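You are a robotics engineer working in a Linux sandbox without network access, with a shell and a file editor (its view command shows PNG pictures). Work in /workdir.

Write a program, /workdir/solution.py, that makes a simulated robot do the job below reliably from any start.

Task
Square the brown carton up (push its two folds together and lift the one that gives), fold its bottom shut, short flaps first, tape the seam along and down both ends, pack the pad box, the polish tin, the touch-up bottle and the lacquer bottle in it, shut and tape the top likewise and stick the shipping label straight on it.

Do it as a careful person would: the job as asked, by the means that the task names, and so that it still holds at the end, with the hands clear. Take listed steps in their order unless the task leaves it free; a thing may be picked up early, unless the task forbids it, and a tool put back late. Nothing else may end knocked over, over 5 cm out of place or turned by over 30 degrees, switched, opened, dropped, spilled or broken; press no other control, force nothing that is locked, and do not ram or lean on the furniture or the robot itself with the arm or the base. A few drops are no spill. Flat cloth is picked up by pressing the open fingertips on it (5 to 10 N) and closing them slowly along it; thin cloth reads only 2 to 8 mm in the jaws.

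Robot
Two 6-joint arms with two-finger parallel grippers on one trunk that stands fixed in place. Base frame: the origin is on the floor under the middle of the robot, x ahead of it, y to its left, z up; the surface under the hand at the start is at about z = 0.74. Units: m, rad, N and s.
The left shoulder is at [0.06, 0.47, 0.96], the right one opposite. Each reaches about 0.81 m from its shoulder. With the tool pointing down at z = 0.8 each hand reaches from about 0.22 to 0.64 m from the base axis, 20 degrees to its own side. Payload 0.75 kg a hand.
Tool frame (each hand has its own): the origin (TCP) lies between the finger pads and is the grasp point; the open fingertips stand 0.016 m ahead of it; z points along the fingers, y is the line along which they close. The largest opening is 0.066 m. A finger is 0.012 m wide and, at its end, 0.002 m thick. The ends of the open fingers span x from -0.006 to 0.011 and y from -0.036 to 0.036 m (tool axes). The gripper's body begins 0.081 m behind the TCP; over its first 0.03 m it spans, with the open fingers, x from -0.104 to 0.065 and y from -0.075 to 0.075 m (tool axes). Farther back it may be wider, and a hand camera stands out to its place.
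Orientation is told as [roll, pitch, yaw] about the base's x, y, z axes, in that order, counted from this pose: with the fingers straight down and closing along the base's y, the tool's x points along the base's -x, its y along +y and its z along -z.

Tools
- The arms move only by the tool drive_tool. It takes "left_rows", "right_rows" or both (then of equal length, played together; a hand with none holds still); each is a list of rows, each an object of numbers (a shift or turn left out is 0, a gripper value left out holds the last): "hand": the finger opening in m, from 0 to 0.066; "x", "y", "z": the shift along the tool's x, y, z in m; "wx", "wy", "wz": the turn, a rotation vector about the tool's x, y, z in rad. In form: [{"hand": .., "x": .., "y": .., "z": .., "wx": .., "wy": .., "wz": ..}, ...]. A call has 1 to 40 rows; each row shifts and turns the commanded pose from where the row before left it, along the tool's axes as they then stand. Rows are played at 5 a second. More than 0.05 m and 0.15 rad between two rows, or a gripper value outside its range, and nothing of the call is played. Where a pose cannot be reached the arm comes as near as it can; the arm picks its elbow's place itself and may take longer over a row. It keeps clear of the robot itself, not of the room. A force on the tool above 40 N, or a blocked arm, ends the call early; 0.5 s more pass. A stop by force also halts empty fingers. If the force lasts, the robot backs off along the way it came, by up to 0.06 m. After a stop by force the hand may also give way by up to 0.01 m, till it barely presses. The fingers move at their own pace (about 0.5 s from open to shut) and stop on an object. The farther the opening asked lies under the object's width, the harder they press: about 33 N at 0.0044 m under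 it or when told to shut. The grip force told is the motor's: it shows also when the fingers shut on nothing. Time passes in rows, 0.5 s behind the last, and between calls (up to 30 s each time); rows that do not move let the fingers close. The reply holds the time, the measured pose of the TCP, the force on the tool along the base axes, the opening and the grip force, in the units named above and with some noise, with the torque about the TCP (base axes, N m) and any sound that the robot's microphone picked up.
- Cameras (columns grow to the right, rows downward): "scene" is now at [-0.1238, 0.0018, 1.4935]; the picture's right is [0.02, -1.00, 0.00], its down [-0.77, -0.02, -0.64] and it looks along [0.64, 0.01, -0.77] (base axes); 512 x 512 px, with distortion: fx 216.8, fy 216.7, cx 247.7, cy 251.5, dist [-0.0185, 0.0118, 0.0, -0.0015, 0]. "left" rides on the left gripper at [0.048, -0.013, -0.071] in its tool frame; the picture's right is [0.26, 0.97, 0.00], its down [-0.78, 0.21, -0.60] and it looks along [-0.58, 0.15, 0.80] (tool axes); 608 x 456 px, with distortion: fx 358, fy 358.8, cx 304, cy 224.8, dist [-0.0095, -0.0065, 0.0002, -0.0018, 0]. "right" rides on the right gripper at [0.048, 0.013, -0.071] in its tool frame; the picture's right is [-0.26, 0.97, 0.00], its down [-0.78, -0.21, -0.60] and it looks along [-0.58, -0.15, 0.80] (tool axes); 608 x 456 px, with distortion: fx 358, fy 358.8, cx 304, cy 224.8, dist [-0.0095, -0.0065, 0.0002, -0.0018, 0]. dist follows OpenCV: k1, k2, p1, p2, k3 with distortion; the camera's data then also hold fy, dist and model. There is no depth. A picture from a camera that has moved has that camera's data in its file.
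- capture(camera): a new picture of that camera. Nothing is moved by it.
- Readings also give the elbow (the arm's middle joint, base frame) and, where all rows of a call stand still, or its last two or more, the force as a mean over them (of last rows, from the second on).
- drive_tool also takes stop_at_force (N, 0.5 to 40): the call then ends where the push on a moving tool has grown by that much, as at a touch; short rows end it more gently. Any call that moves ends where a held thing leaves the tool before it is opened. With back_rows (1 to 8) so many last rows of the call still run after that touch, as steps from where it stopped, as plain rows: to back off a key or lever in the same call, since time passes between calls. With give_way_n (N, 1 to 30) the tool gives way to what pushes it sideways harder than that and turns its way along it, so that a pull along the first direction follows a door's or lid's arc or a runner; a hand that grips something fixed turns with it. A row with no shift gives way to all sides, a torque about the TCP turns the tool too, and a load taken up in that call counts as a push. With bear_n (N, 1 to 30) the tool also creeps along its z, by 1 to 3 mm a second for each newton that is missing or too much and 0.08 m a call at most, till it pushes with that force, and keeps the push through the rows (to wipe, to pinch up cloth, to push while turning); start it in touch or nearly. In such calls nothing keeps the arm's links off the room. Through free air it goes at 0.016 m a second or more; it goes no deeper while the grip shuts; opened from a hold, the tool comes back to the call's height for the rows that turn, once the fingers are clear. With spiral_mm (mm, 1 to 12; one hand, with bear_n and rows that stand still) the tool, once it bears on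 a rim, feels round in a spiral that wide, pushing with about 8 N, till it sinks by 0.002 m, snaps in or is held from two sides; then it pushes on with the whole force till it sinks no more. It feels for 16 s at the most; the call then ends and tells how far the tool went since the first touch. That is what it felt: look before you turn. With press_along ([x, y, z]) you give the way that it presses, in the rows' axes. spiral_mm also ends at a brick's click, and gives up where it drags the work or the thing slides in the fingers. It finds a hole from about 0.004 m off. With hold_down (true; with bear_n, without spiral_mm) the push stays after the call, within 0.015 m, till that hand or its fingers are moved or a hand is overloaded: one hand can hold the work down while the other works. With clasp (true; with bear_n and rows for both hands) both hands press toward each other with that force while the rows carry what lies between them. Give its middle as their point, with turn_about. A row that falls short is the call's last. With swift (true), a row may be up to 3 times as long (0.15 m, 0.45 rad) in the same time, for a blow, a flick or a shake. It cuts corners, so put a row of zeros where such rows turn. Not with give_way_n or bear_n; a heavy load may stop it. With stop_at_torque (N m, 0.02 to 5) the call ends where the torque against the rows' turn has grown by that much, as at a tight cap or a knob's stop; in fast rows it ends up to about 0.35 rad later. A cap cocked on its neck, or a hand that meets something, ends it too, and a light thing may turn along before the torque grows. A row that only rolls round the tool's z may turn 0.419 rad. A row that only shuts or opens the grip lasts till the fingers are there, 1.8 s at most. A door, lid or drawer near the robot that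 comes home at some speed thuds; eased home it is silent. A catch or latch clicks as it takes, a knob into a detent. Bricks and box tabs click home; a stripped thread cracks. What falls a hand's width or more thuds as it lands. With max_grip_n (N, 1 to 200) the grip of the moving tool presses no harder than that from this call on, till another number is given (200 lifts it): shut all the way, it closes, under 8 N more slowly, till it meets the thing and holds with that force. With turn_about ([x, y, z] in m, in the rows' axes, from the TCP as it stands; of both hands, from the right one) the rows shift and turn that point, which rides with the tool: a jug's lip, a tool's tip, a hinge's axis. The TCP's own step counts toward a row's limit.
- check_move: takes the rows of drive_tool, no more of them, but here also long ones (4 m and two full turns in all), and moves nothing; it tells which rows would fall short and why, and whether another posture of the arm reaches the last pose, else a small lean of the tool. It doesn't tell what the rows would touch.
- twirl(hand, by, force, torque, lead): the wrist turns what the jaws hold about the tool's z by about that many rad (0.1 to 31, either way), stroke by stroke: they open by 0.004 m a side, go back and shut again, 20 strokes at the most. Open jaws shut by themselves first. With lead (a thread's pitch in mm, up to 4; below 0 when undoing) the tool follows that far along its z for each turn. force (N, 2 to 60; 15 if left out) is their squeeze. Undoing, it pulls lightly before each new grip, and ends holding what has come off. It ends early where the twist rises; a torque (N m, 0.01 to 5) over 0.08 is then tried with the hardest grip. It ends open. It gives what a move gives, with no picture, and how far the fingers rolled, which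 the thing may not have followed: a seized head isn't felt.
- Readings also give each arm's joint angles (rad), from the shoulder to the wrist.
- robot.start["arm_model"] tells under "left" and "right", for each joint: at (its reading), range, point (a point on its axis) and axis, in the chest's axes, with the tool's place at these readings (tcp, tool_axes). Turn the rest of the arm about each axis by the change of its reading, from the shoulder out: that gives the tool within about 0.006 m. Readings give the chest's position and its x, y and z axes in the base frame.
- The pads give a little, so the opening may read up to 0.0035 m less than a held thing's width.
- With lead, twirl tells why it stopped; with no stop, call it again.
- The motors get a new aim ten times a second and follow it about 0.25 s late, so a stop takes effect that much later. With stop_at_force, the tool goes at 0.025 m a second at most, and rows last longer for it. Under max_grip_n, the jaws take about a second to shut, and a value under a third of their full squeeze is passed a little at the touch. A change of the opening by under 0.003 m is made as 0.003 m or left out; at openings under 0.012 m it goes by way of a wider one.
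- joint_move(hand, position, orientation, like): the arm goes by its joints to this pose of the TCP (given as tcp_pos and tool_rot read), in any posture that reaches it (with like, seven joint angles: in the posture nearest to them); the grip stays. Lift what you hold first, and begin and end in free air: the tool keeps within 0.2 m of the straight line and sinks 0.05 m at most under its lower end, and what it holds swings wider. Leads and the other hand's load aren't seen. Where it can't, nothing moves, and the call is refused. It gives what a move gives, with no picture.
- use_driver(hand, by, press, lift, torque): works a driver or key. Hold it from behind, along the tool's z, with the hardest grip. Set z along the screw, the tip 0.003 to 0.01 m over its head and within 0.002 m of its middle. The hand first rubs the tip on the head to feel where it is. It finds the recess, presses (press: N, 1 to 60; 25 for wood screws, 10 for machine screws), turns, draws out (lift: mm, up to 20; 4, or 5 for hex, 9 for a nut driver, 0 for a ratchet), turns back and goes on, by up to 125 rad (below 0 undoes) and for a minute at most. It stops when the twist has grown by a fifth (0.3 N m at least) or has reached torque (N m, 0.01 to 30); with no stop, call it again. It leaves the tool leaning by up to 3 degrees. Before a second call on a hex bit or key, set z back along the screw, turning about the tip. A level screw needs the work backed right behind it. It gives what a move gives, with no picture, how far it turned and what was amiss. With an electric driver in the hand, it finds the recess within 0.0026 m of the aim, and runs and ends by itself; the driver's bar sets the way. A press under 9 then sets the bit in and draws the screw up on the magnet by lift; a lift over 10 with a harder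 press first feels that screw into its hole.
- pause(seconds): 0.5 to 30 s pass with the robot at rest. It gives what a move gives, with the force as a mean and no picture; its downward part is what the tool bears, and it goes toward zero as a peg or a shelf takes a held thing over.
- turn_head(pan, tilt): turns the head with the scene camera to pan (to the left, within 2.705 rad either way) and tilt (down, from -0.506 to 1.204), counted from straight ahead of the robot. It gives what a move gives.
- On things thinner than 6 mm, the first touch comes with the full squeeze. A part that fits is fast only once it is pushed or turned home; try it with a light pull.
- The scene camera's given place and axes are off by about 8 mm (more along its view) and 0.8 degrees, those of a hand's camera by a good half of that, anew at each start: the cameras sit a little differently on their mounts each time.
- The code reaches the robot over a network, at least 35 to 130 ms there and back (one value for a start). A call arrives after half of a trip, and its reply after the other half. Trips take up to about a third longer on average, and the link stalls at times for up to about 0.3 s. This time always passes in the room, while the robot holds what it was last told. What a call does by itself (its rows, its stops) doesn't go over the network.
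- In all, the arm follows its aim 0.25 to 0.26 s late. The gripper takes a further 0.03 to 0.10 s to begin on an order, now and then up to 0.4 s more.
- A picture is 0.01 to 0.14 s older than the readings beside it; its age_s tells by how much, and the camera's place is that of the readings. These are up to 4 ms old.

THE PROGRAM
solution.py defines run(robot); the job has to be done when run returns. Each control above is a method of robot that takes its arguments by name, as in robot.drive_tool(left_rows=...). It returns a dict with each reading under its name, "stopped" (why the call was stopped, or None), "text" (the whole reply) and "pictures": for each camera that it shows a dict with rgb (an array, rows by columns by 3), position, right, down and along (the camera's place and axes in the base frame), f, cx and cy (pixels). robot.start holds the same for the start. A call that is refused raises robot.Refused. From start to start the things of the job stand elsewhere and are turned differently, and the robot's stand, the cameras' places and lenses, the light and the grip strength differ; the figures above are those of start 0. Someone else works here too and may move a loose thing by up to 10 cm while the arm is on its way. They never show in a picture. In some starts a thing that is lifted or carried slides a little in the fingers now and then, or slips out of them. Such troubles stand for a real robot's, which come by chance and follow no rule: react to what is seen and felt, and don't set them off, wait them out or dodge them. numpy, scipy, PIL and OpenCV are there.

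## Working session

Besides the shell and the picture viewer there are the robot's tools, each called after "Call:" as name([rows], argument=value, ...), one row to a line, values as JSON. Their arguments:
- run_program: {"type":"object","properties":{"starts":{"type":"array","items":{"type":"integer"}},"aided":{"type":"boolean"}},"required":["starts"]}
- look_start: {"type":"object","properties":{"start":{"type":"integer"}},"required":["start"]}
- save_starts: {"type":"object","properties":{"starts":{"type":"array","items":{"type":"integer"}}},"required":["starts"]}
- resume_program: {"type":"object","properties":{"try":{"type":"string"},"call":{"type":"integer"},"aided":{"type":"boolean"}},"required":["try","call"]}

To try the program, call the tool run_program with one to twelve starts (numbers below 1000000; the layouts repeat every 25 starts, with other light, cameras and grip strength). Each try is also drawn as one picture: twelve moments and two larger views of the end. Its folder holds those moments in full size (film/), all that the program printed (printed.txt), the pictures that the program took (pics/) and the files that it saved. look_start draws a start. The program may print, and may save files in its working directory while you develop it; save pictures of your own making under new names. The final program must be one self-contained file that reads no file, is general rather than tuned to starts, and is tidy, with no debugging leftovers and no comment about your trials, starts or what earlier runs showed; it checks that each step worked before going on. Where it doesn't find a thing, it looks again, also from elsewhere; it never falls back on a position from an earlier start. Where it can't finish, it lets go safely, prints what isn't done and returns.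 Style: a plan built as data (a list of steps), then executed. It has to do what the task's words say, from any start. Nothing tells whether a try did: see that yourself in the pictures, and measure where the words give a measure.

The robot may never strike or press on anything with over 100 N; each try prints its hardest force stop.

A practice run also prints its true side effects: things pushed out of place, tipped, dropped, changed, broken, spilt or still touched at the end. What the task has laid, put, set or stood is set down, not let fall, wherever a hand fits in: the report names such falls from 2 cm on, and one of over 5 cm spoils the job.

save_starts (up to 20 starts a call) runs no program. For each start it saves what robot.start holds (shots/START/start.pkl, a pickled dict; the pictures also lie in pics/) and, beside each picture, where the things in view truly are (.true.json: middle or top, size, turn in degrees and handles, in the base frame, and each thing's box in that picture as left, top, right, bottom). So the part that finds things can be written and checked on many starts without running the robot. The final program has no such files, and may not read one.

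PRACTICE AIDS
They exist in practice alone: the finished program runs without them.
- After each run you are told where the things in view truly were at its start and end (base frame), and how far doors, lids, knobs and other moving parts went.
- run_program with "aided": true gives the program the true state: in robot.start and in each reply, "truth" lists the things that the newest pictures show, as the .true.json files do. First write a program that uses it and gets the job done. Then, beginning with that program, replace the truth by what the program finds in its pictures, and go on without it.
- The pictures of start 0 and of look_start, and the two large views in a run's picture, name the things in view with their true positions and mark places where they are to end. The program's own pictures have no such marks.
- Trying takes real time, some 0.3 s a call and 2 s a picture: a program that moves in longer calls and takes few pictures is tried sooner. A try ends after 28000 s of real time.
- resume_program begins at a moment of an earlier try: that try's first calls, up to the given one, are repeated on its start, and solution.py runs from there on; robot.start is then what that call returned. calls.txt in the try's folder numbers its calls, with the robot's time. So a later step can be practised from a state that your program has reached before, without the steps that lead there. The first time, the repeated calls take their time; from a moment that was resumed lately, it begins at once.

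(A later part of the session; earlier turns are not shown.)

```bash
cd /workdir && cat src/e_box.py src/f_tape.py
```

```text
# ---------------------------------------------------------------- the standing carton
# Its frame lies in the middle of its upper rim, with x along the seam.

BOTTOM_SITE = Site(level(0.345, 0.015, TABLE, 41), (0.15, 0, 0.12, 0.04), 0.015)     # to fold and tape its bottom
TURNING_SITE = Site(level(0.36, -0.04, TABLE, 90), (0.245, -0.05, 0.03, 0.06), 0.06)   # to turn it over
TOP_SITE = Site(level(0.35, 0.003, TABLE, 42), (0.16, 0, 0.075, 0.045), 0.04)         # to pack, fold and tape its top
LABEL_SITE = Site(level(0.37, -0.07, TABLE, 90), (0.14, -0.1, 0.075, 0.1), 0.08)      # to label it
CLASP = 5                                                                             # the force that it is lifted with


def note_standing(job):
    flare = max(0, *(-FLAP * sin(angle) for angle in job.flaps[1::2]))
    job.body.things['carton'] = [block(job.carton, (-LENGTH / 2 - CARD, LENGTH / 2 + CARD),
                                       (-WIDTH / 2 - CARD - flare, WIDTH / 2 + CARD + flare),
                                       (TABLE - job.carton.p[2], max(CARD, *(FLAP * cos(angle) for angle in job.flaps))))]


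def look_at_standing(job):
    def shape_for(opened, *flaps):
        return carton_shape(opened, flaps, job.lower)

    stages = ((0, 0), (0, -45), (90, -45), (90, 0), (90, 45), (90, 90))
    guesses = [(job.opened, *job.flaps)] + [(90, *stage, *stage) for stage in stages]
    job.opened, *flaps = look_at_carton(job, shape_for, guesses, (6, 15, 20, 15, 20))
    job.flaps = vec(*flaps)
    note_standing(job)


def look(job):
    (look_at_standing if job.stands else look_at_lying)(job)


def cage_pose(leans):
    """The open fingers either side of one of two opposite corners."""
    def pose(side, x, y, z, yaw, lift, gap):
        box, sign, play = level(x, y, z, yaw), -INWARD[side], 0.0025
        on_end = box.at(sign * (LENGTH / 2 + CARD + play), sign * (WIDTH / 2 + CARD - 0.028), lift - 0.0185)
        on_side = box.at(sign * (LENGTH / 2 + CARD - 0.046), sign * (WIDTH / 2 + CARD + play), lift - 0.0185)
        inward = np.cross(UP, unit(on_side - on_end))
        return fingertips_at((on_end + on_side) / 2 - inward * gap, leaning(inward, leans[side]), TIP_BACK, norm(on_side - on_end))
    return pose


def cage_lean(side, keys):
    """The lean nearest to the usual one with which an arm can go through these keys."""
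    return max((35, 30, 40, 25, 45, 20), key=lambda lean: min(
        best_start(side, ways_through(side, cage_pose({side: lean}), keys))[1], 0.15))


def slide_box(job, site, distance=0.008, angle=3.5):
    """Slides and turns the standing carton to a place, caged between the hands by two corners."""
    goal = place_at(job, site)
    for _ in range(3):
        start = job.carton
        if is_near(start, goal, distance, angle):
            return
        here, beyond = (*start.p, start.yaw), np.clip(goal.yaw - start.yaw, -4, 3.5)        # it lags in the cage
        there = (*goal.p[:2], start.p[2], goal.yaw + beyond)
        after = (*there[:3], goal.yaw)
        keys = [(*here, 0.03, 0.05), (*here, 0, 0.02), (*here, 0, 0), (*there, 0, 0),
                (*after, 0, 0), (*after, 0, 0.02), (*after, 0.03, 0.05)]
        pose = cage_pose({side: cage_lean(side, keys) for side in SIDES})
        approach_carton(job, pose, keys)
        job.body.sweep(SIDES, pose, keys, step=0.009)
        job.carton = level(*after)
        note_standing(job)
        look_at_standing(job)
    require(is_near(job.carton, goal, 2 * distance, 2 * angle), 'the carton does not come along')


def clasp_way(side, x, y, z, yaw, roll, gap, force):
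    """The open fingertips flat on one end wall; at roll 0 the hand's bulky side is up."""
    axis = heading(yaw)
    inward, across = INWARD[side] * axis, turn_about(axis, roll) @ -UP
    tilt = np.interp(roll, (0, 180), (8, -8))
    R = axes_from(inward * cos(tilt) + across * sin(tilt), across)
    point = vec(x, y, z) - inward * (LENGTH / 2 + CARD + gap + 0.006 * abs(sin(tilt)))
    return fingertips_at(point, R, opening=WIDE, force=inward * force)


def clasping_keys(place, height):
    """From beside the carton till it hangs between the hands; `place` is the point between them, its yaw and their roll."""
    x, y, z, yaw, roll = place
    return [(x, y, z + 0.03, yaw, roll, 0.035, 0), (*place, 0.013, 0), (*place, 0.004, 0), (*place, 0, 0),
            (*place, 0, CLASP / 2), (*place, 0, CLASP), (x, y, height, yaw, roll, 0, CLASP)]


def roll_box(job, start, end, height):
    """Clasps the carton by its end walls, lifts it and rolls it over."""
    lift, lower = clasping_keys(start, height), clasping_keys(end, height)[::-1]
    approach_carton(job, clasp_way, lift, lower)
    job.body.sweep(SIDES, clasp_way, lift)
    job.body.sweep(SIDES, clasp_way, [lift[-1], lower[0]], step=0.011)


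def set_box_down(job, end, height):
    note_standing(job)
    job.body.sweep(SIDES, clasp_way, clasping_keys(end, height)[::-1], step=0.007)


def turn_box_over(job):
    """Rolls the carton from its top flaps onto its taped bottom."""
    slide_box(job, TURNING_SITE, 0.015, 6)
    x, y, _ = place_at(job, TURNING_SITE).p
    end = x, y, 0.8115, 90, 0
    roll_box(job, (*job.carton.p[:2], 0.843, job.carton.yaw, 180), end, 0.882)
    job.carton = level(x, y, TABLE + HEIGHT + 0.0015, 90)
    job.opened, job.flaps, job.lower = 180 - job.opened, vec(0, 0, 0, 0), 90
    set_box_down(job, end, 0.882)


def is_turned(job):
    look(job)
    return job.lower == 90


def flap_way(hinge, out, R, opening, angle, radius, gap, push, face=1):
    """The fingertips on a flap that is folded in by `angle`: on its outer face (1) or its inner (-1)."""
    along = UP * cos(angle) - out * sin(angle)
    normal = face * (out * cos(angle) + UP * sin(angle))
    point = hinge + along * radius + normal * (CARD * (face > 0) + gap + 0.006 * abs(normal @ R[:, 0]))
    return fingertips_at(point, R, opening=opening, force=-normal * push)


def short_flap_pose(box, across):
    """A hand that stands `across` the flap grips it with its outer finger's pad; one that does not fits into the carton."""
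    def pose(side, angle, radius, gap, push):
        out, opening = -INWARD[side] * box.R[:, 0], 0.03 * across
        R = leaning(out, -np.interp(angle, (70, 110), (20, 12)) - 15 * across) @ yawed(90 * across)
        way = flap_way(box.p + out * LENGTH / 2 - UP * CARD, out, R, opening, angle, radius, gap, push)
        return way._replace(p=way.p - np.sign(R[:, 1] @ out) * R[:, 1] * opening / 2)
    return pose


def long_flap_pose(box, face=1):
    def pose(side, angle, radius, gap, push):
        out = -INWARD[side] * box.R[:, 1]
        R = leaning(-out, np.interp(angle, (-50, 0, 25), (8, 20, 45)) if face > 0 else np.interp(angle, (-75, 0), (25, 38)))
        return flap_way(box.p + out * WIDTH / 2, out, R, WIDE, angle, radius, gap, push, face)
    return pose


def bend_flaps(job, pose, near, bend, seconds, away):
    """Both hands come near a pair of flaps, bend them, hold them so and leave them."""
    body = job.body
    bend, away = near[-1:] + bend, bend[-1:] + away
    approach_carton(job, pose, near, bend, away)
    body.sweep(SIDES, pose, near)
    body.settle(*SIDES)
    body.sweep(SIDES, pose, bend, step=0.004)
    body.wait(seconds)
    body.sweep(SIDES, pose, away, step=0.006)


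def flare_long_flaps(job, site):
    """Bends both long flaps outward, so that a hand fits between them."""
    slide_box(job, site)
    start = max(job.flaps[1::2].max(), 0)
    bend_flaps(job, long_flap_pose(job.carton, face=-1), near=[(start, 0.1, 0.02, 0), (start, 0.055, 0.02, 0)],
               bend=[(start, 0.055, 0.008, 0), (-25, 0.052, 0.003, 4), (-50, 0.046, 0, 5.5), (-75, 0.041, 0, 6)], seconds=3,
               away=[(-45, 0.047, 0, 0), (-30, 0.055, 0.015, 0), (-30, 0.085, 0.04, 0)])
    job.flaps[1::2] = -45
    note_standing(job)


def are_long_flaps_out(job):
    look(job)
    return job.flaps[1::2].max() < -25


def fold_short_flaps(job, site):
    """Folds both short flaps down, then far in, and holds them so that they spring back to about level.

    The first push is made with the pads, as the open carton would buckle between slippery fingers.
    """
    slide_box(job, site, 0.015, 6)
    if job.flaps[::2].min() < 25:
        bend_flaps(job, short_flap_pose(job.carton, across=True), near=[(0, 0.09, 0.02, 0), (0, 0.06, 0.008, 0)],
                   bend=[(5, 0.06, 0, 0), (45, 0.058, 0, 2), (90, 0.055, 0, 3)], seconds=5,
                   away=[(60, 0.056, 0, 0), (30, 0.058, 0.004, 0), (20, 0.07, 0.025, 0)])
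        job.flaps[::2] = 48
        look(job)
    start = np.clip(job.flaps[::2].min(), 0, 70)
    bend_flaps(job, short_flap_pose(job.carton, across=False), near=[(start, 0.06, 0.04, 0), (start, 0.053, 0.01, 0)],
               bend=[(start, 0.053, 0, 0), (90, 0.05, 0, 2.5), (149, 0.047, 0, 6)], seconds=30,
               away=[(120, 0.047, 0.002, 1), (80, 0.047, 0.004, 0), (60, 0.047, 0.02, 0), (30, 0.06, 0.04, 0)])
    job.flaps[::2] = 90


def are_short_flaps_down(job):
    look(job)
    return job.flaps[::2].min() > 70


def fold_long_flaps(job, site):
    """Folds both long flaps down; they spring back half way.

    While they lean outward, upright fingers push their edges: a push on their faces would lift the carton.
    """
    if job.attempt and job.flaps[1::2].max() < 25:      # the short flaps may be in their way
        for action in (flare_long_flaps, fold_short_flaps):
            action(job, site)
            look(job)
    slide_box(job, site, 0.015, 6)
    start = job.flaps[1::2].min()
    near = ([(start, 0.095, 0.02, 0), (start - 15, 0.075, 0.01, 0), (start + 10, 0.045, 0, 2)] if start < 0
            else [(start, 0.06, 0.04, 0), (start, 0.045, 0.012, 0), (start, 0.045, 0, 0)])
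    bend = [key for key in ((-35, 0.045, 0, 2), (0, 0.043, 0, 5), (30, 0.045, 0, 7), (90, 0.045, 0, 7)) if key[0] > near[2][0]]
    bend_flaps(job, long_flap_pose(job.carton), near[:2], near[2:] + bend, seconds=8,
               away=[(45, 0.045, 0, 0), (30, 0.045, 0, 0), (30, 0.06, 0.03, 0)])
    job.flaps[1::2] = 50


def are_long_flaps_down(job):
    look(job)
    return job.flaps[1::2].min() > 35


# ---------------------------------------------------------------- taping

def gun_grasp(x, y, z, pitch):
    return Frame(vec(x, y, z), rot_y(-math.radians(pitch)) @ HAND_DOWN @ yawed(180))


GUN_GRASP = gun_grasp(-0.187, 0.0316, -0.003, 10)       # the tool as it takes the lying gun
GUN_HANGING = gun_grasp(-0.193, 0.033, -0.007, 52)      # and once the gun has swung down to its stop
GUN_BALLS = np.array([(x, y, z, 0.018) for x, y in ((0, 0), (-0.012, 0.018), (-0.035, 0.03)) for z in (-0.014, 0.014)]
                     + [(-0.105 + 0.027 * cos(a), 0.06 + 0.027 * sin(a), 0, 0.034) for a in range(0, 360, 60)]
                     + [(x, 0.0316, 0, 0.02) for x in np.linspace(-0.17, -0.283, 5)])


def gun_load(grasp):
    balls = np.c_[grasp.local(GUN_BALLS[:, :3]), GUN_BALLS[:, 3]]
    return Load(balls, 0.35, grasp.local((-0.11, 0.04, 0)), grasp.local(ZERO))


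class Roller:
    """Steers the gun's roller over a carton."""

    def __init__(self, body, box, grasp):
        self.body, self.box, self.grasp = body, box, grasp
        self.stray = ZERO       # how far the soft arm lets it stray sideways for each newton of its push

    def pose(self, _, along, height, pitch, push_along, push_up):
        """The roller at `along` and `height` from the middle of the lid, the handle raised by `pitch`."""
        seam = self.box.R[:, 0]
        x, y = -seam * cos(pitch) - UP * sin(pitch), -seam * sin(pitch) + UP * cos(pitch)
        force = seam * push_along + UP * push_up
        gun = Frame(self.box.at(along, 0, CARD + height) - self.stray * norm(force), np.c_[x, y, np.cross(x, y)])
        return Way(*(gun * self.grasp), force=force)

    def roll(self, keys, step=0.005):
        arm = self.body.arms['left']
        self.body.sweep(['left'], self.pose, keys, step)
        off = self.body.tool('left').place(arm.load.point) - Frame(*arm.way[:2]).place(arm.load.point)
        push = norm(arm.force)
        self.stray = np.clip(off - arm.force * (off @ arm.force) / push ** 2, -0.012, 0.012) / push if push > 3 else ZERO

    def press(self, keys):
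        """Rolls from key to key. Where no tape is heard to come off, it goes over that stretch again, pressing harder.

        Returns how many stretches stayed silent.
        """
        sounds, silent = self.body.sounds, 0
        for first, last in itertools.pairwise(vec(*key) for key in keys):
            sounds.clear()
            self.roll([first, last])
            for gain in (1.2, 1.45):
                if 'rip' not in sounds:
                    harder = (1, 1, 1, gain, gain)
                    self.roll([last, first * harder, last * harder])
            silent += 'rip' not in sounds
        return silent


def hold_pose(box):
    """The right hand's open fingertips on the lid, one on each long flap."""
    def pose(_, along, across, height, push):
        R = leaning(heading(box.yaw + np.interp(height, (0, 0.045), (52, 40))), 40)
        return fingertips_at(box.at(along, across, CARD + height), R, TIP_FRONT, WIDE, -UP * push)
    return pose


TAIL = 0.043
GUN_NEAR = [(-0.138, -0.03, 92, 0, 0), (-0.13, -TAIL, 92, 0, 0)]
GUN_UP_WALL = [(-0.118, -TAIL, 92, 0, 0), (-0.115, -TAIL, 92, 5.5, 0), (-0.115, -0.012, 92, 5.5, 1)]
GUN_OVER_EDGE = [GUN_UP_WALL[-1], (-0.115, -0.004, 92, 0, 1), (-0.117, 0.018, 92, 0, 1), (-0.088, 0.018, 92, 1, 0),
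                 (-0.088, 0.012, 92, 0, -7)]
GUN_ONTO_LID = [GUN_OVER_EDGE[-1], (-0.091, 0.012, 92, 0, -14), (-0.069, 0.012, 88, 0, -14)]
GUN_ALONG = [(along, 0.012, np.interp(along, (-0.069, 0, 0.085), (88, 64, 39)), 0, np.interp(along, (-0.04, 0.085), (-14, -9)))
             for along in np.linspace(-0.069, 0.085, 8)]
GUN_OFF_LID = [GUN_ALONG[-1], (0.1, 0.012, 35, 1, -6), (0.112, 0.01, 35, 2, 0), (0.121, 0.005, 35, 1, 0), (0.121, -0.011, 35, 0, -1)]
GUN_DOWN_WALL = [GUN_OFF_LID[-1], (0.115, -0.011, 35, -6.5, -1), (0.115, -TAIL + 0.003, 35, -6.5, -1)]
GUN_CUT = [GUN_DOWN_WALL[-1], (0.115, -TAIL, 58, -5, 0), (0.115, -TAIL, 58, 0, 0), (0.135, -TAIL, 58, 0, 0), (0.135, 0.03, 58, 0, 0)]
HOLD_FAR = [(0.065, 0, 0.07, 0), (0.065, 0, 0.04, 0), (0.065, 0, 0, 20)]
HOLD_ASIDE = [HOLD_FAR[-1], (0.065, 0, 0, 0), (0.065, -0.01, 0.02, 0), (-0.03, -0.16, 0.05, 0)]
HOLD_NEAR = [HOLD_ASIDE[-1], (-0.05, 0, 0.04, 0), (-0.05, 0, 0.005, 0), (-0.05, 0, 0, 0), (-0.05, 0, 0, 15)]
HOLD_AWAY = [HOLD_NEAR[-1], (-0.05, 0, 0, 0), (-0.05, 0, 0.03, 0), HOLD_ASIDE[-1]]
GUN_KEYS = GUN_NEAR + GUN_OVER_EDGE + GUN_ALONG + GUN_OFF_LID + GUN_CUT
HOLD_KEYS = HOLD_FAR + HOLD_ASIDE + HOLD_NEAR + HOLD_AWAY


def measure_grasp(job):
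    """Sees how the gun sits in the left hand."""
    body, (_, grasp) = job.body, job.held['left']
    views, tool = [job.eyes.snap(camera) for camera in ('left', 'scene')], body.tool('left')
    result = fit(views, lambda change: (placed(tool * nudged(grasp, change).inverse, GUN.shape), [view.frame for view in views]),
                 np.zeros(6), (0.02, 0.1, 0.02, 0.006, 0.0015, 0.006), (0.02, 0.012, 0.006, 0.003, 0.002))
    require(result.support > 0.4, 'the tape gun does not sit in the hand as it should')
    grasp = nudged(grasp, result.values)
    job.held['left'], body.arms['left'].load = (GUN, grasp), gun_load(grasp)
    return grasp


def take_gun(job):
    """Takes the gun by its handle, gently at first so that it swings down to its stop as it is lifted."""
    body = job.body
    way = Way(*(find(job, GUN) * GUN_GRASP), 0.05)
    body.travel({'left': [raised(way, 0.08), way, raised(way, 0.26)]})
    confirm(job, GUN, 'left')
    body.glide({'left': raised(way, 0.03)})
    body.settle('left')
    body.glide({'left': way}, step=0.008)
    body.grip('left', 0.0, max_grip_n=12)
    body.wait(1)
    require(0.012 < body.opening('left') < 0.03, 'the fingers missed the tape gun')
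    del body.things[GUN.name]
    job.gun_home = job.gun_home or job.places[GUN.name]
    job.held['left'] = GUN, GUN_HANGING
    body.shift('left', UP * 0.16, step=0.008)
    body.wait(1)
    body.grip('left', 0.0, max_grip_n=200)
    body.arms['left'].load, body.arms['left'].opening = gun_load(GUN_HANGING), 0.02
    body.shift('left', UP * 0.08)
    measure_grasp(job)


def put_gun_back(job):
    """Lowers the gun onto its place, where it swings back to level between the loosened fingers."""
    body, place = job.body, job.gun_home
    way = Way(*(place * GUN_GRASP))
    body.travel({'left': [raised(way, 0.22), way]}, step=0.025)
    body.glide({'left': raised(way, 0.145)}, step=0.015)
    body.arms['left'].load = EMPTY
    body.grip('left', 0.0, max_grip_n=12)
    body.glide({'left': raised(way, 0.002)}, step=0.008)
    body.grip('left', 0.05, max_grip_n=200)
    del job.held['left']
    job.gun_home = None
    job.note(GUN, place)
    body.shift('left', UP * 0.08, step=0.015)


def lay_tape(job):
    """One strip: up the near end wall, along the seam and down the far one, while the right hand holds the lid."""
    body, hold = job.body, hold_pose(job.carton)
    roller = Roller(body, job.carton, job.held['left'][1])
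    approach_carton(job, roller.pose, GUN_KEYS, sides=['left'])
    roller.grasp = measure_grasp(job)
    roller.roll(GUN_NEAR, step=0.008)
    body.settle('left')
    body.approach(['right'], hold, HOLD_KEYS)
    body.sweep(['right'], hold, HOLD_FAR, step=0.005)
    roller.roll([GUN_NEAR[-1], GUN_UP_WALL[0]])
    require(roller.press(GUN_UP_WALL) == 0, 'the tape does not take on the near end')
    roller.roll(GUN_OVER_EDGE[:2])
    roller.roll(GUN_OVER_EDGE[1:])
    require(roller.press(GUN_ONTO_LID) < 2, 'the tape does not take on the lid')
    body.sweep(['right'], hold, HOLD_ASIDE, step=0.015)
    require(roller.press(GUN_ALONG) < 2, 'the tape does not run along the seam')
    body.sweep(['right'], hold, HOLD_NEAR, step=0.012)
    roller.roll(GUN_OFF_LID)
    require(roller.press(GUN_DOWN_WALL) == 0, 'the tape does not take on the far end')
    roller.roll(GUN_CUT, step=0.006)
    require('snap' in body.sounds, 'the tape is not cut')
    body.sweep(['right'], hold, HOLD_AWAY, step=0.015)


def tape_seam(job, site):
    slide_box(job, site, 0.012, 5)
    job.body.rest('right')
    take_gun(job)
    lay_tape(job)
    job.flaps[1::2] = 90
    note_standing(job)
    put_gun_back(job)


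def shows_tape(view, box, spot, normal):
    """Whether a spot of the carton has a deeper colour than the card either side of it."""
    points = box.place([vec(*spot) + (0, across, 0) for across in (-0.012, 0.012, -0.045, 0.045)])
    columns, rows = np.clip(view.project(points), 0, np.subtract(view.size, 1)).astype(int).T
    depths = np.where(view.hidden[rows, columns], math.nan, view.saturation[rows, columns])
    return unit(view.frame.p - points[0]) @ normal > 0.2 and depths[:2].sum() > 1.22 * depths[2:].sum()


def is_taped(job):
    look(job)
    box, seam, eyes = job.carton, job.carton.R[:, 0], job.eyes
    if job.flaps[1::2].min() < 70:
        return False
    spots = [((along, 0, CARD), UP) for along in np.linspace(-0.085, 0.085, 5)]
    spots += [((end * (LENGTH / 2 + CARD), 0, -0.025), end * seam) for end in (-1, 1)]
    for slant in (0.6, 0.9, 0.4):
        eyes.go({side: eyes.near_stance(side, box.at(-INWARD[side] * 0.07, 0, 0),
                                        INWARD[side] * (seam * slant + (0, 0.4, 0)) - UP, 0.28) for side in SIDES})
        views = [eyes.snap(side) for side in SIDES]
        spots = [spot for spot in spots if not any(shows_tape(view, box, *spot) for view in views)]
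        if not spots:
            return True
    return False


def return_gun(job):
    """Needed only where the gun has slipped from the hand."""
    if job.gun_home:
        take_gun(job)
        put_gun_back(job)


def is_gun_back(job):
    return job.gun_home is None
```

```bash
cd /workdir && cat src/g_goods.py src/i_plan.py
```

```text
# ---------------------------------------------------------------- the goods

SQUEEZE = 12
PARKING = [(0.5, -0.49), (0.41, -0.55), (0.5, -0.61), (0.41, -0.67), (0.59, -0.55), (0.5, -0.72)]

# A good's place in the carton: along and across the seam, the floor's height there, and how the hand holds it.
Berth = namedtuple('Berth', 'along across floor facing style')


def hold_on(good, facing, lean, offset=0.0, roll=0, skew=0):
    """The tool in a good's frame: its bulky side toward `facing`, its pads `offset` along from the middle."""
    R = yawed(facing + skew) @ turn_about((1, 0, 0), roll) @ leaning(vec(1, 0, 0), lean)
    height = min(good.spans[0][2][1] - 0.009, 0.054)
    return Frame(heading(facing) * offset + UP * height - R @ vec(TIP_MIDDLE, 0, TIP - 0.007), R)


def hold_styles(good):
    """The leans and slants that a good may be taken with, the plainest first."""
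    leans = (*range(10, 61, 10), -40, -50)
    if is_round(good):
        styles = itertools.product(leans, (0,), (0, -8, 8), (0,))
    else:
        styles = itertools.product((0, *leans), (0, -0.015, -0.025), (0, -8, 8, -16, 16), (0, -10, 10, -20, 20))
    return sorted(styles, key=lambda style: np.abs(style) @ (0.5, 800, 2.5, 2))


def descent(side, way, height, slant=0.0):
    """Ways that come down to this one, leaning away from the shoulder where the reach needs it.

    With a slant they come from behind the fingers, so that the hand's camera has the goal in view.
    """
    def most_leeway(tool):
        return max(map(leeway, joint_choices(side, tool)), default=-1)

    wanted, sideways = min(0.2, most_leeway(way) - 0.005), np.cross(way.p - SHOULDER[side], UP)
    ways, lean, back = [way], 0, UP - slant * way.R[:, 2] * (1, 1, 0)
    for rise in height * np.linspace(0, 1, 6 + int(height / 0.015))[1:] ** 1.3:
        while most_leeway(high := Way(way.p + back * rise, turn_about(sideways, lean) @ way.R)) < wanted and lean < 40:
            lean += 2
        ways.insert(0, high)
    return ways


def opening_for(good):
    return min(WIDE, np.ptp(good.spans[0][1]) + 0.026)


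def ease_of(job, side, good, tool):
    """How well an arm can come down to a tool pose, by its leeway and its gap to other things; or None."""
    if max(map(leeway, joint_choices(side, tool)), default=-1) < 0.035:
        return None
    ways = descent(side, Way(*tool), 0.06, 1)
    start, least = best_start(side, ways)
    if least < 0.03:
        return None
    track = trace(side, ways, start)
    gap = min(job.body.room(side, q, opening_for(good), [good.name])[1:-1].min() for q in track[::-4])
    q = track[-1]
    balls = job.body.arms[side].balls(q, opening_for(good))
    over_table = balls[:, 2] - balls[:, 3] - TABLE
    if gap < 0.002 or abs(q[4]) < STRAIGHT or over_table[[0, 4]].min() < 0.002 or over_table[8:].min() < 0.005:
        return None
    return 3 * min(least, 0.2) + 15 * min(gap, 0.03) - 0.08 * abs(q[5]) - 0.05 * abs(q[3])


def easiest(job, side, good, options):
    """Of these frames and holds for a good, the pair that an arm manages best; or None."""
    rated = [(ease, option) for option in options if (ease := ease_of(job, side, good, option[0] * option[1]))]
    return max(rated, key=lambda pair: pair[0])[1] if rated else None


def hold_for(job, side, good, frame, style):
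    option = easiest(job, side, good, [(frame, hold_on(good, facing, *style))
                                       for facing in range(0, 360, 5 if is_round(good) else 180)])
    return option and option[1]


def plan_carry(job, side, good, goals):
    """A hold that an arm can take a good with, and the first of the lists of goals that it can then set it on; or None."""
    for style in hold_styles(good):
        hold = hold_for(job, side, good, job.places[good.name], style)
        for frames in goals if hold else ():
            option = easiest(job, side, good, [(frame, hold) for frame in frames])
            if option:
                return good, side, hold, option[0]
    return None


def parking_goals(job, good):
    """The free places beside the right arm; the pad box is to point to the shoulder, so that it is easily taken again."""
    goals = []
    for x, y in PARKING:
        if all(norm(job.places[other.name].p[:2] - (x, y)) > 0.09 for other in GOODS if other is not good):
            outward = azimuth_of(vec(x, y, 0) - SHOULDER['right'])
            turns = range(0, 360, 15) if is_round(good) else (0, -20, 20, 180, 160, 200)
            goals.append([level(x, y, TABLE, outward + angle) for angle in turns])
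    return goals


def relay_goals(job, good):
    """Places on the flat carton from where the right arm can take a good on."""
    spots = [job.carton * level(x, y, FLAT_HEIGHT, 0) for x, y in ((0.02, -0.12), (0.07, -0.15), (-0.03, -0.1))]
    goals = [[spot * level(0, 0, 0, angle) for angle in range(0, 360, 15)] for spot in spots]
    return [[frame for frame in frames if is_round(good) or hold_for(job, 'right', good, frame, (30,))] for frames in goals]


def pick_good(job, good, side, hold):
    body, (length, width, height) = job.body, np.ptp(good.spans[0], axis=1)
    ways = descent(side, Way(*(job.places[good.name] * hold)), 0.06, 1)
    body.travel({side: [ways[0]._replace(opening=WIDE)] + ways[1:]})
    ways = descent(side, Way(*(confirm(job, good, side) * hold)), 0.06, 1)
    body.follow({side: [way._replace(opening=opening_for(good)) for way in ways[:4]]})
    body.settle(side)
    body.follow({side: ways[4:]})
    body.grip(side, 0.0, max_grip_n=SQUEEZE)
    body.wait(0.5)
    require(-0.007 < body.opening(side) - width < 0.012, f'the fingers missed the {good.name}')
    del body.things[good.name]
    job.held[side] = good, hold
    body.arms[side].load = Load(np.array([[*hold.local(UP * height / 2), norm((length, height)) / 2]]))
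    body.arms[side].opening = width
    body.follow({side: descent(side, ways[-1], 0.05)[-2::-1]})


def set_good(job, side, frame, height, slant=1):
    """Sets down what a hand holds, from that height, and goes back up."""
    body, (good, hold) = job.body, job.held[side]
    ways = descent(side, raised(Way(*(frame * hold)), 0.002), height)
    body.travel({side: ways}, step=0.025)
    middle = len(ways) // 3
    body.follow({side: ways[1:middle]})
    body.settle(side)
    require(body.opening(side) > 0.012, f'the {good.name} has slipped out')
    body.follow({side: ways[middle:]})
    body.arms[side].load = EMPTY
    body.grip(side, min(WIDE, body.opening(side) + 0.014), max_grip_n=200)
    del job.held[side]
    job.note(good, frame)
    body.follow({side: descent(side, ways[-1], height, slant)[-2::-1]})


def carry(job, good, side, hold, goal):
    if abs(job.body.arms[OTHER[side]].way.p[1]) < 0.35:
        job.body.rest(OTHER[side])
    pick_good(job, good, side, hold)
    set_good(job, side, goal, 0.06)
    job.body.grip(side, WIDE)
    confirm(job, good, side)


def is_parked(job, good):
    frame = job.places[good.name]
    return good.name in job.sure and frame.is_upright and frame.p[1] < PARKING[0][1] + 0.03


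def plan_parking(job, goods):
    """The next carry for one of these goods. What the right arm cannot reach, the left one hands on by way of the flat carton."""
    plans = itertools.chain((plan_carry(job, 'right', good, parking_goals(job, good)) for good in goods),
                            (plan_carry(job, 'left', good, relay_goals(job, good)) for good in goods
                             if job.opened == 2 and not job.is_on_carton(job.places[good.name].p)))
    plan = next(filter(None, plans), None)
    require(plan, f'the {goods[0].name} is out of reach')
    return plan


def set_goods_aside(job):
    """Clears the middle of the table."""
    for good in GOODS:
        if good.name not in job.sure:
            find(job, good)
    while waiting := [good for good in GOODS if not is_parked(job, good)]:
        waiting.sort(key=lambda good: norm(job.places[good.name].p - SHOULDER['right']))
        carry(job, *plan_parking(job, waiting))


def are_goods_aside(job):
    return all(is_parked(job, good) for good in GOODS)


def pack(job, good, berth):
    """Stands a good on the carton's floor, clear of where the flaps will swing."""
    body = job.body
    if not hold_for(job, 'right', good, find(job, good), berth.style):
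        carry(job, *plan_parking(job, [good]))
    hold = hold_for(job, 'right', good, job.places[good.name], berth.style)
    require(hold, f'the {good.name} is out of reach')
    look(job)
    body.rest('left')
    box = job.carton
    goal = box * level(berth.along, berth.across, TABLE + berth.floor - box.p[2], berth.facing - azimuth_of(-hold.R[:, 0]))
    pick_good(job, good, 'right', hold)
    body.travel({'right': descent('right', Way(*(goal * hold)), 0.197)}, step=0.025)
    confirm_carton(job)
    set_good(job, 'right', goal, 0.195, slant=0)
    del body.things[good.name]


def is_packed(job, good):
    """Looks where the good was set down; failing that, on the table and then all over the carton's floor."""
    def is_inside(frame):
        return (np.abs(floor.local(frame.p)[:2]) < (LENGTH / 2, WIDTH / 2)).all()

    floor, last = job.carton * level(0, 0, TABLE + 0.006 - job.carton.p[2], 0), job.places[good.name]
    if is_inside(last) and measure(good, [job.eyes.peer('right', last.at(*good.spot), -UP, 0.3)], last, 0.02):
        return True
    found = locate(job, good)
    if found and not is_inside(found):
        return False
    job.body.things.pop(good.name, None)
    for slant in (0, 0.25, -0.25):
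        views = [job.eyes.peer('right', floor.p, floor.R[:, 1] * slant - UP, 0.3)]
        for along in (-0.06, 0, 0.06):
            near = floor * level(along, 0, 0, 0)
            if (measure(good, views, near, 0.055, good.turns)
                    or (good in BOTTLES and measure(good, views, near * TOPPLED, 0.055, range(0, 360, 12)))):
                return True
    return False


# ---------------------------------------------------------------- the plan

# A step's action is tried till its check finds the work done.
Step = namedtuple('Step', 'text action check tries', defaults=(4,))


def shutting(end, site):
    return [Step(f"fold the {end}'s short flaps", partial(fold_short_flaps, site=site), are_short_flaps_down),
            Step(f"fold the {end}'s long flaps", partial(fold_long_flaps, site=site), are_long_flaps_down),
            Step(f'tape the {end}', partial(tape_seam, site=site), is_taped)]


def packing(good, berth):
    return Step(f'pack the {good.name}', partial(pack, good=good, berth=berth), partial(is_packed, good=good))


def clear_hands(job):
    job.body.rest(*SIDES)


def are_hands_clear(job):
    return all(job.body.tool(side).p[2] > TABLE + 0.25 for side in SIDES)


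PLAN = [
    Step('find the carton and calibrate on it', calibrate, is_calibrated),
    Step('find the other things', survey, has_surveyed),
    Step('set the goods aside', set_goods_aside, are_goods_aside, tries=8),
    Step('square the carton up', square_carton, is_square, tries=9),
    Step('stand it up', stand_carton_up, is_standing),
    Step("spread the bottom's long flaps", partial(flare_long_flaps, site=BOTTOM_SITE), are_long_flaps_out),
    *shutting('bottom', BOTTOM_SITE),
    Step('turn it over', turn_box_over, is_turned),
    Step("spread the top's long flaps", partial(flare_long_flaps, site=TOP_SITE), are_long_flaps_out),
    packing(PAD_BOX, Berth(0.038, 0, 0.0075, 0, (15, -0.02))),
    packing(TIN, Berth(-0.036, 0, 0.0075, 0, (-5,))),
    packing(TOUCH_UP, Berth(-0.004, 0.043, 0.005, 90, (15,))),
    packing(LACQUER, Berth(-0.004, -0.043, 0.005, -90, (5,))),
    *shutting('top', TOP_SITE),
    Step('stick the label on', stick_label, is_labelled),
    Step('put the tape gun back', return_gun, is_gun_back),
    Step('take the hands away', clear_hands, are_hands_clear),
]


def let_go(job):
    """Takes both hands off whatever they touch, and puts down a good or the gun."""
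    body = job.body
    body.anchor()
    for side in SIDES:
        if side not in job.held:
            if body.opening(side) > 0.008:
                body.grip(side, min(WIDE, body.opening(side) + 0.012), max_grip_n=200)
        elif job.held[side][0] is not LABEL:
            body.grip(side, 0.0)
            if body.opening(side) < 0.008:
                forget_held(job, side)
    ways = {side: arm.way for side, arm in body.arms.items() if body.room(side, arm.q)[:-1].min() < 0.02}
    if ways:
        body.glide(ways)
        body.glide({side: way._replace(p=way.p + UP * 0.02 - way.R[:, 2] * 0.03) for side, way in ways.items()}, step=0.008)
    for side, (thing, _) in list(job.held.items()):
        if thing is GUN:
            body.rest('right')
            put_gun_back(job)
        elif thing is not LABEL:
            set_good(job, side, job.places[thing.name], 0.06)


def give_up(job):
    if 'left' in job.held and job.held['left'][0] is LABEL:
        put_label_back(job)
    clear_hands(job)


def guarded(job, text, function):
    """The function's result; or None, with the hands made free, where it meets with trouble."""
    try:
        return function(job)
    except Failure as trouble:
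        print(f'Trying to {text}: {trouble}.')
    for _ in range(3):
        try:
            let_go(job)
            break
        except Failure as trouble:
            print(f'Letting go: {trouble}.')
    return None


def carry_out(job, step):
    for job.attempt in range(step.tries):
        guarded(job, step.text, step.action)
        verdicts = (guarded(job, step.text, step.check) for _ in range(3))
        done = next((verdict for verdict in verdicts if verdict is not None), None)
        if done or done is None:
            return done
    return False


def run(robot):
    job = Job(robot)
    for number, step in enumerate(PLAN):
        if not carry_out(job, step):
            guarded(job, 'take the hands away', give_up)
            print('Not done:', '; '.join(later.text for later in PLAN[number:]))
            return
    print('The carton is packed, taped and labelled.')
```

```bash
cd /workdir && cat src/d_flat.py src/h_label.py
```

```text
# ---------------------------------------------------------------- the flat carton
# Its frame lies on the table under the middle of its lowest wall, with x along the folds and y toward the left fold.

SQUARING_SITE = Site(level(0.36, -0.04, TABLE, 0), (0.05, 0.24, 0.03, 0.06), 0.06)
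CRACKING_HEIGHTS = -0.0012, -0.0025, 0.0003       # of the right fingertip over the fold's hinge, to be tried in turn


def note_lying(job):
    shift = WIDTH * cos(job.opened)
    job.body.things['carton'] = [block(job.carton, (-HEIGHT / 2 - FLAP, HEIGHT / 2 + FLAP),
                                       (-LENGTH / 2 - max(shift, 0) - CARD, LENGTH / 2 - min(shift, 0) + CARD),
                                       (0, WIDTH * sin(job.opened) + 2 * CARD))]


def look_at_lying(job):
    job.opened, = look_at_carton(job, lying_shape, [[job.opened], [2], [14], [30], [50], [70], [90]], [12])
    job.opened = job.opened if job.opened > 6 else 2
    note_lying(job)


def is_near(frame, goal, distance, angle):
    return norm((frame.p - goal.p)[:2]) < distance and abs(wrap(frame.yaw - goal.yaw)) < angle


def drag_pose(start):
    """The open fingertips on top of the flat carton; they turn along with it."""
    def pose(side, x, y, yaw, height, push):
        flat = level(x, y, TABLE, yaw)
        spot = flat.at(0.02, 0.025, 0.008 + height) if side == 'left' else flat.at(0, -0.17, 0.011 + height)
        toward = INWARD[side] * heading(90 + yaw - 0.7 * max(start.yaw, 0))
        return fingertips_at(spot, leaning(toward, 20), TIP_FRONT, WIDE, -UP * push)
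    return pose


def drag_carton(job, distance, angle):
    """Draws the lying carton, pressed flat, to where both hands can work on it."""
    goal = place_at(job, SQUARING_SITE)
    for _ in range(3):
        if is_near(job.carton, goal, distance, angle):
            return
        here, there = (vec(*frame.p[:2], frame.yaw) for frame in (job.carton, goal))
        there[:2] += unit((there - here)[:2]) * 0.008       # the hands lag
        high = 0.04 + WIDTH * sin(job.opened)
        keys = [(*here, high, 0), (*here, 0.01, 0), (*here, 0, 0), (*here, 0, 7),
                (*there, 0, 7), (*there, 0, 0), (*there, 0.01, 0), (*there, high, 0)]
        pose = drag_pose(job.carton)
        approach_carton(job, pose, keys)
        job.body.sweep(SIDES, pose, keys)
        job.carton = goal
        note_lying(job)
        look_at_lying(job)
    require(is_near(job.carton, goal, 2 * distance, 2 * angle), 'the carton does not come along')


def left_stop(flat, lift, angle, gap, push, down):
    """The left hand's open fingertips on the table, along the left fold; the hand leans away as the wall rises."""
    lean, inward = np.interp(angle, (35, 70, 91), (10, 45, 53)), -flat.R[:, 1]
    point = flat.at(0, LENGTH / 2 + CARD + gap, lift + 0.012 * sin(lean))
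    return fingertips_at(point, leaning(inward, lean), TIP_BACK, WIDE, inward * push - UP * down)


def right_hook(flat, lift, angle, outside, tilt, opening, push, down):
    """The right hand's outer fingertip, at `outside` and `lift` from the right fold's hinge."""
    R = flat.R @ turn_about((1, 0, 0), tilt) @ HAND_DOWN
    point = flat.at(0, -LENGTH / 2 - WIDTH * cos(angle) - outside, CARD + WIDTH * sin(angle) + lift)
    return fingertips_at(point + R[:, 1] * opening / 2, R, opening=opening, force=flat.R[:, 1] * push - UP * down)


def cracking_pose(flat, errors, height):
    """The hands either side of the flat carton, the right fingertip at `height` over the hinge.

    The carton is opened by `angle`. The hands stand off by `gap` and `rise`, and push with `share` of their force.
    """
    def pose(side, angle, gap, rise, share):
        push, lift = share * np.interp(angle, (2, 10, 20, 35), (22, 22, 16, 11)), rise + errors[side]
        if side == 'left':
            return left_stop(flat, lift, angle, gap, push, 2 * min(push, 4))
        return right_hook(flat, lift + height, angle, gap + CARD, 22, 0.05, push, share * min(angle / 8, 1.5))
    return pose


def opening_pose(flat, errors):
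    """The right hand's outer finger hooked under the lifted fold; near square, its inner one bears on the top wall."""
    def pose(side, angle, gap, rise, share):
        def by_angle(*values):
            return np.interp(angle, (10, 20, 45, 65, 80, 90, 105, 120, 135), values)

        push, lift = share * by_angle(12, 10, 6, 4.5, 3, 2, 1, 0, 0), rise + errors[side]
        if side == 'left':
            return left_stop(flat, lift, angle, gap, push, 0.7 * push)
        outside, tilt = by_angle(2, 2, 2.4, 2, 2, 3, 5.5, 8.5, 11) / 1000, by_angle(22, 20, 16, 13, 11, 11, 11, 11, 11)
        opening, down = 0.048 + outside, share * by_angle(0, 1, 1.5, 3, 13, 16, 15, 9, 5)
        return right_hook(flat, lift + CARD - opening * sin(11), angle, gap + outside, tilt, opening, push, down)
    return pose


def feel_table(job, pose):
    """Sets both hands' fingertips on the table beside the folds, to learn how high each hand finds it."""
    def lowered(side, height):
        way = pose(side, 2, 0.015, 0, 0)
        tips = way.p + [(x, y * way.opening / 2, TIP) for x in (TIP_BACK, TIP_FRONT) for y in (-1, 1)] @ way.R.T
        return raised(way, TABLE + height - tips[:, 2].min())

    body = job.body
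    body.sweep(SIDES, lowered, [(0.01,), (-0.004,)], step=0.003)
    job.table_errors.update({side: body.miss(side)[2] - 0.004 for side in SIDES})
    body.sweep(SIDES, lowered, [(-0.004,), (0.008,)], step=0.003)


def come_to_folds(job, pose, angle, last):
    body = job.body
    approach_carton(job, pose, [(angle, 0.015, 0.06, 0), (angle, 0, 0, 0), (last, 0, 0, 0)])
    body.sweep(SIDES, pose, [(angle, 0.015, 0.06, 0), (angle, 0.015, 0.012, 0)])
    body.settle(*SIDES)


def push_folds(body, pose, angle):
    for gap in (0.012, 0):
        body.glide({side: pose(side, angle, gap, 0.002 * (side == 'left'), 0) for side in SIDES}, step=0.003)
    body.sweep(SIDES, pose, [(angle, 0, 0, 0), (angle, 0, 0, 0.1), (angle, 0, 0, 1)])


def crack_carton(job, height):
    """Pushes the folds together hard and lifts the right one a little, so that it stays off the table."""
    body, pose = job.body, cracking_pose(job.carton, job.table_errors, height)
    come_to_folds(job, pose, 2, 32)
    feel_table(job, pose)
    push_folds(body, pose, 2)
    body.sweep(SIDES, pose, [(2, 0, 0, 1), (10, 0, 0, 1)], step=0.003)
    body.sweep(SIDES, pose, [(10, 0, 0, 1), (32, 0, 0, 1)], step=0.006)
    body.wait(5)
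    body.sweep(SIDES, pose, [(32, 0, 0, 1), (20, 0, 0, 0.3), (9, 0.001, 0, 0), (9, 0.02, 0.008, 0), (9, 0.02, 0.06, 0)], step=0.007)
    job.opened = 14
    note_lying(job)


def open_carton(job):
    """Lifts the right fold over and holds it beyond square, so that the carton springs back to square."""
    body, errors, angle = job.body, dict(job.table_errors), job.opened
    pose, upright = opening_pose(job.carton, errors), (91, 0, 0, 1)
    come_to_folds(job, pose, angle, 91)
    push_folds(body, pose, angle)
    body.sweep(SIDES, pose, [(angle, 0, 0, 1), upright], step=0.006)
    errors['right'] += np.clip(body.miss('right')[2], -0.004, 0.004)        # so that it bears as hard as it is meant to
    body.sweep(['right'], pose, [upright, upright])
    body.wait(3)
    body.sweep(['left'], pose, [upright, (91, 0, 0, 0), (91, 0.012, 0.02, 0), (91, 0.05, 0.075, 0), (91, 0.12, 0.1, 0)],
               step=0.015)
    body.sweep(['right'], pose, [upright, (135, 0, 0, 1)], step=0.007)
    body.wait(25)
    body.sweep(['right'], pose, [(135, 0, 0, 1), (105, 0, 0, 0.6), (92, 0, 0.002, 0), (85, 0.008, 0.02, 0), (85, 0.03, 0.06, 0)],
               step=0.007)
    job.opened = 90
    note_lying(job)


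def square_carton(job):
    if job.opened < 60:
        drag_carton(job, *((0.028, 9) if job.attempt else (0.014, 5)))
    if job.opened == 2:
        crack_carton(job, CRACKING_HEIGHTS[job.attempt % len(CRACKING_HEIGHTS)])
        look_at_lying(job)
        require(job.opened > 2, 'the fold does not give')
    open_carton(job)


def is_square(job):
    look(job)
    return job.opened > 78


def stand_carton_up(job):
    """Rolls the squared carton onto its top flaps."""
    start = job.carton * level(0, -WIDTH / 2 * cos(job.opened), 0, 90)
    x, y, _ = place_at(job, SQUARING_SITE).p
    end = x + 0.027, y, 0.86, 90, 100
    roll_box(job, (*start.p[:2], 0.84, start.yaw, 10), end, 0.93)
    job.carton, job.stands = level(x + 0.004, y, TABLE + HEIGHT + FLAP + 0.0005, 90), True
    set_box_down(job, end, 0.93)


def is_standing(job):
    look(job)
    return job.stands


# ---------------------------------------------------------------- the label

PINCH = 0.017 - LABEL_LENGTH / 2        # where along the label the fingertips hold it
LABEL_SPOT = level(0, -0.02, CARD, 180)  # its place on the lid: along the seam, and over the tape's edge


def pinch_pose(label, skew):
    """The left fingers over and under the label's near end, pitched down."""
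    def pose(_, ahead, height, pitch, opening):
        axes = label.R @ yawed(skew)
        R = axes_from(axes[:, 0] * cos(pitch) - UP * sin(pitch), -axes[:, 1])
        return fingertips_at(label.at(PINCH + ahead, 0, height), R, opening=opening)
    return pose


def peeling_keys(pitch):
    return ([(-0.05, 0.03, pitch, 0.03), (-0.03, 0, pitch, 0.03)], [(-0.03, 0, pitch, 0.03), (0, 0, pitch, 0.03)],
            [(0, 0, pitch, 0), (-0.002, 0.02, pitch, 0), (0.01, 0.06, pitch, 0), (0, 0.13, pitch, 0)])


def plan_pinch(job, label):
    """The flattest pitch and the least skew with which the left hand gets at the label."""
    for pitch, skew in sorted(itertools.product((25, 32, 39, 46), (0, -12, 12, -24, 24)), key=lambda o: o[0] + abs(o[1])):
        ways = ways_through('left', pinch_pose(label, skew), sum(peeling_keys(pitch), []))
        start, least = best_start('left', ways)
        if least > 0.08 and all(job.body.room('left', q, 0.03, [LABEL.name]).min() > 0.008
                                for q in trace('left', ways, start)[::6]):
            return pitch, skew
    raise Failure('the label is out of reach')


def peel_label(job):
    """Takes the label off its feeder."""
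    body, label = job.body, find(job, LABEL)
    pitch, skew = job.pinch = plan_pinch(job, label)
    pose, (near, pinch, peel) = pinch_pose(label, skew), peeling_keys(pitch)
    body.approach(['left'], pose, near, pinch, peel)
    body.sweep(['left'], pose, near)
    body.settle('left')
    body.sweep(['left'], pose, pinch, step=0.005)
    body.grip('left', 0.0)
    body.wait(0.5)
    hold = label.inverse * body.tool('left')
    job.held['left'] = LABEL, hold
    body.arms['left'].load = Load(np.array([[*hold.local(ZERO), 0.055]]))
    body.sweep(['left'], pose, peel, step=0.004)


def measure_label(job):
    """How the label in the left hand is shifted and turned from where it was meant to be."""
    meant, pinch = job.body.tool('left') * job.held['left'][1].inverse, Frame(vec(PINCH, 0, 0), np.eye(3))

    def model(values):
        drooping = pinch * Frame(ZERO, turn_about((0, 1, 0), values[3])) * pinch.inverse
        return placed(meant * drooping * level(*values[:2], 0, values[2]), label_shape()), [view.frame for view in views]

    for direction in ((0.3, 0.6, -1), (0.6, 0.3, -1), (0, 0.8, -1)):
        views = [job.eyes.peer('right', meant.p, vec(*direction), 0.27), job.eyes.snap('scene')]
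        result = fit(views, model, (0, 0, 0, 12), (0.004, 0.004, 8, 10), (0.02, 0.012, 0.006, 0.003, 0.002))
        if result.support > 0.4:
            return level(*result.values[:2], 0, result.values[2])
    forget_held(job, 'left')
    raise Failure('the label has not come along')


def smoothing_pose(spot):
    """The right hand's fingertips on the label where it lies."""
    def pose(_, along, height, push):
        return fingertips_at(spot.at(along, 0, height), leaning(-spot.R[:, 0], 30), TIP_FRONT, 0.04, -UP * push)
    return pose


def lay_label(job):
    """Lays the label on the lid, far end first; the right hand holds that down while the left lets go, then smooths it."""
    body, spot, pitch, skew = job.body, job.carton * LABEL_SPOT, job.pinch[0] + 10, job.pinch[1]
    near = [(0.018, 0.1, pitch, 0), (0.018, 0.06, pitch, 0)]
    lay = [near[-1], (0.018, 0.048, pitch, 0), (0.009, 0.035, pitch, 0), (0.004, 0.02, pitch, 0), (0.001, 0.008, pitch, 0)]
    leave = [(0.001, 0.008, pitch, 0.008), (-0.03, 0.012, pitch, 0.008), (-0.06, 0.05, pitch, 0.008)]
    hold = [(0.035, 0.05, 0), (0.035, 0.012, 0), (0.035, 0, 0), (0.035, 0, 8)]
    approach_carton(job, pinch_pose(spot, skew), near, lay, leave, sides=['left'])
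    pinch, smooth = pinch_pose(spot * measure_label(job).inverse, skew), smoothing_pose(spot)
    body.sweep(['left'], pinch, near)
    body.settle('left')
    body.sweep(['left'], pinch, lay, step=0.004)
    body.arms['left'].load = EMPTY
    body.approach(['right'], smooth, hold)
    body.sweep(['right'], smooth, hold, step=0.005)
    body.grip('left', 0.008)
    del job.held['left']
    body.sweep(['left'], pinch, leave, step=0.004)
    body.rest('left')
    presses = hold[-1:]
    for before, along in itertools.pairwise(np.linspace(0.035, -0.04, 6)):
        presses += [(before, 0, 0), (before, 0.012, 0), (along, 0.012, 0), (along, 0, 0), (along, 0, 10), (along, 0, 10)]
    body.sweep(['right'], smooth, presses + [(-0.04, 0, 0), (-0.04, 0.05, 0)])


def stick_label(job):
    if 'left' not in job.held:
        slide_box(job, LABEL_SITE, 0.015, 8)
        job.body.rest('right')
        peel_label(job)
    lay_label(job)


def is_labelled(job):
    look(job)
    if 'left' in job.held:
        return False
    spot = job.carton * LABEL_SPOT
    sightings = (measure(LABEL._replace(shape=label_shape()), watch(job, spot.p), spot, 0.03, range(-30, 31, 5)) for _ in range(2))
    return any(found and abs(wrap(found.yaw - spot.yaw)) < 8 for found in sightings)


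def put_label_back(job):
    pose, (near, pinch, peel) = pinch_pose(job.places[LABEL.name], job.pinch[1]), peeling_keys(job.pinch[0])
    job.body.approach(['left'], pose, peel[::-1], near[::-1])
    job.body.sweep(['left'], pose, peel[::-1], step=0.004)
    forget_held(job, 'left')
    job.body.sweep(['left'], pose, pinch[::-1] + near[:1])
```

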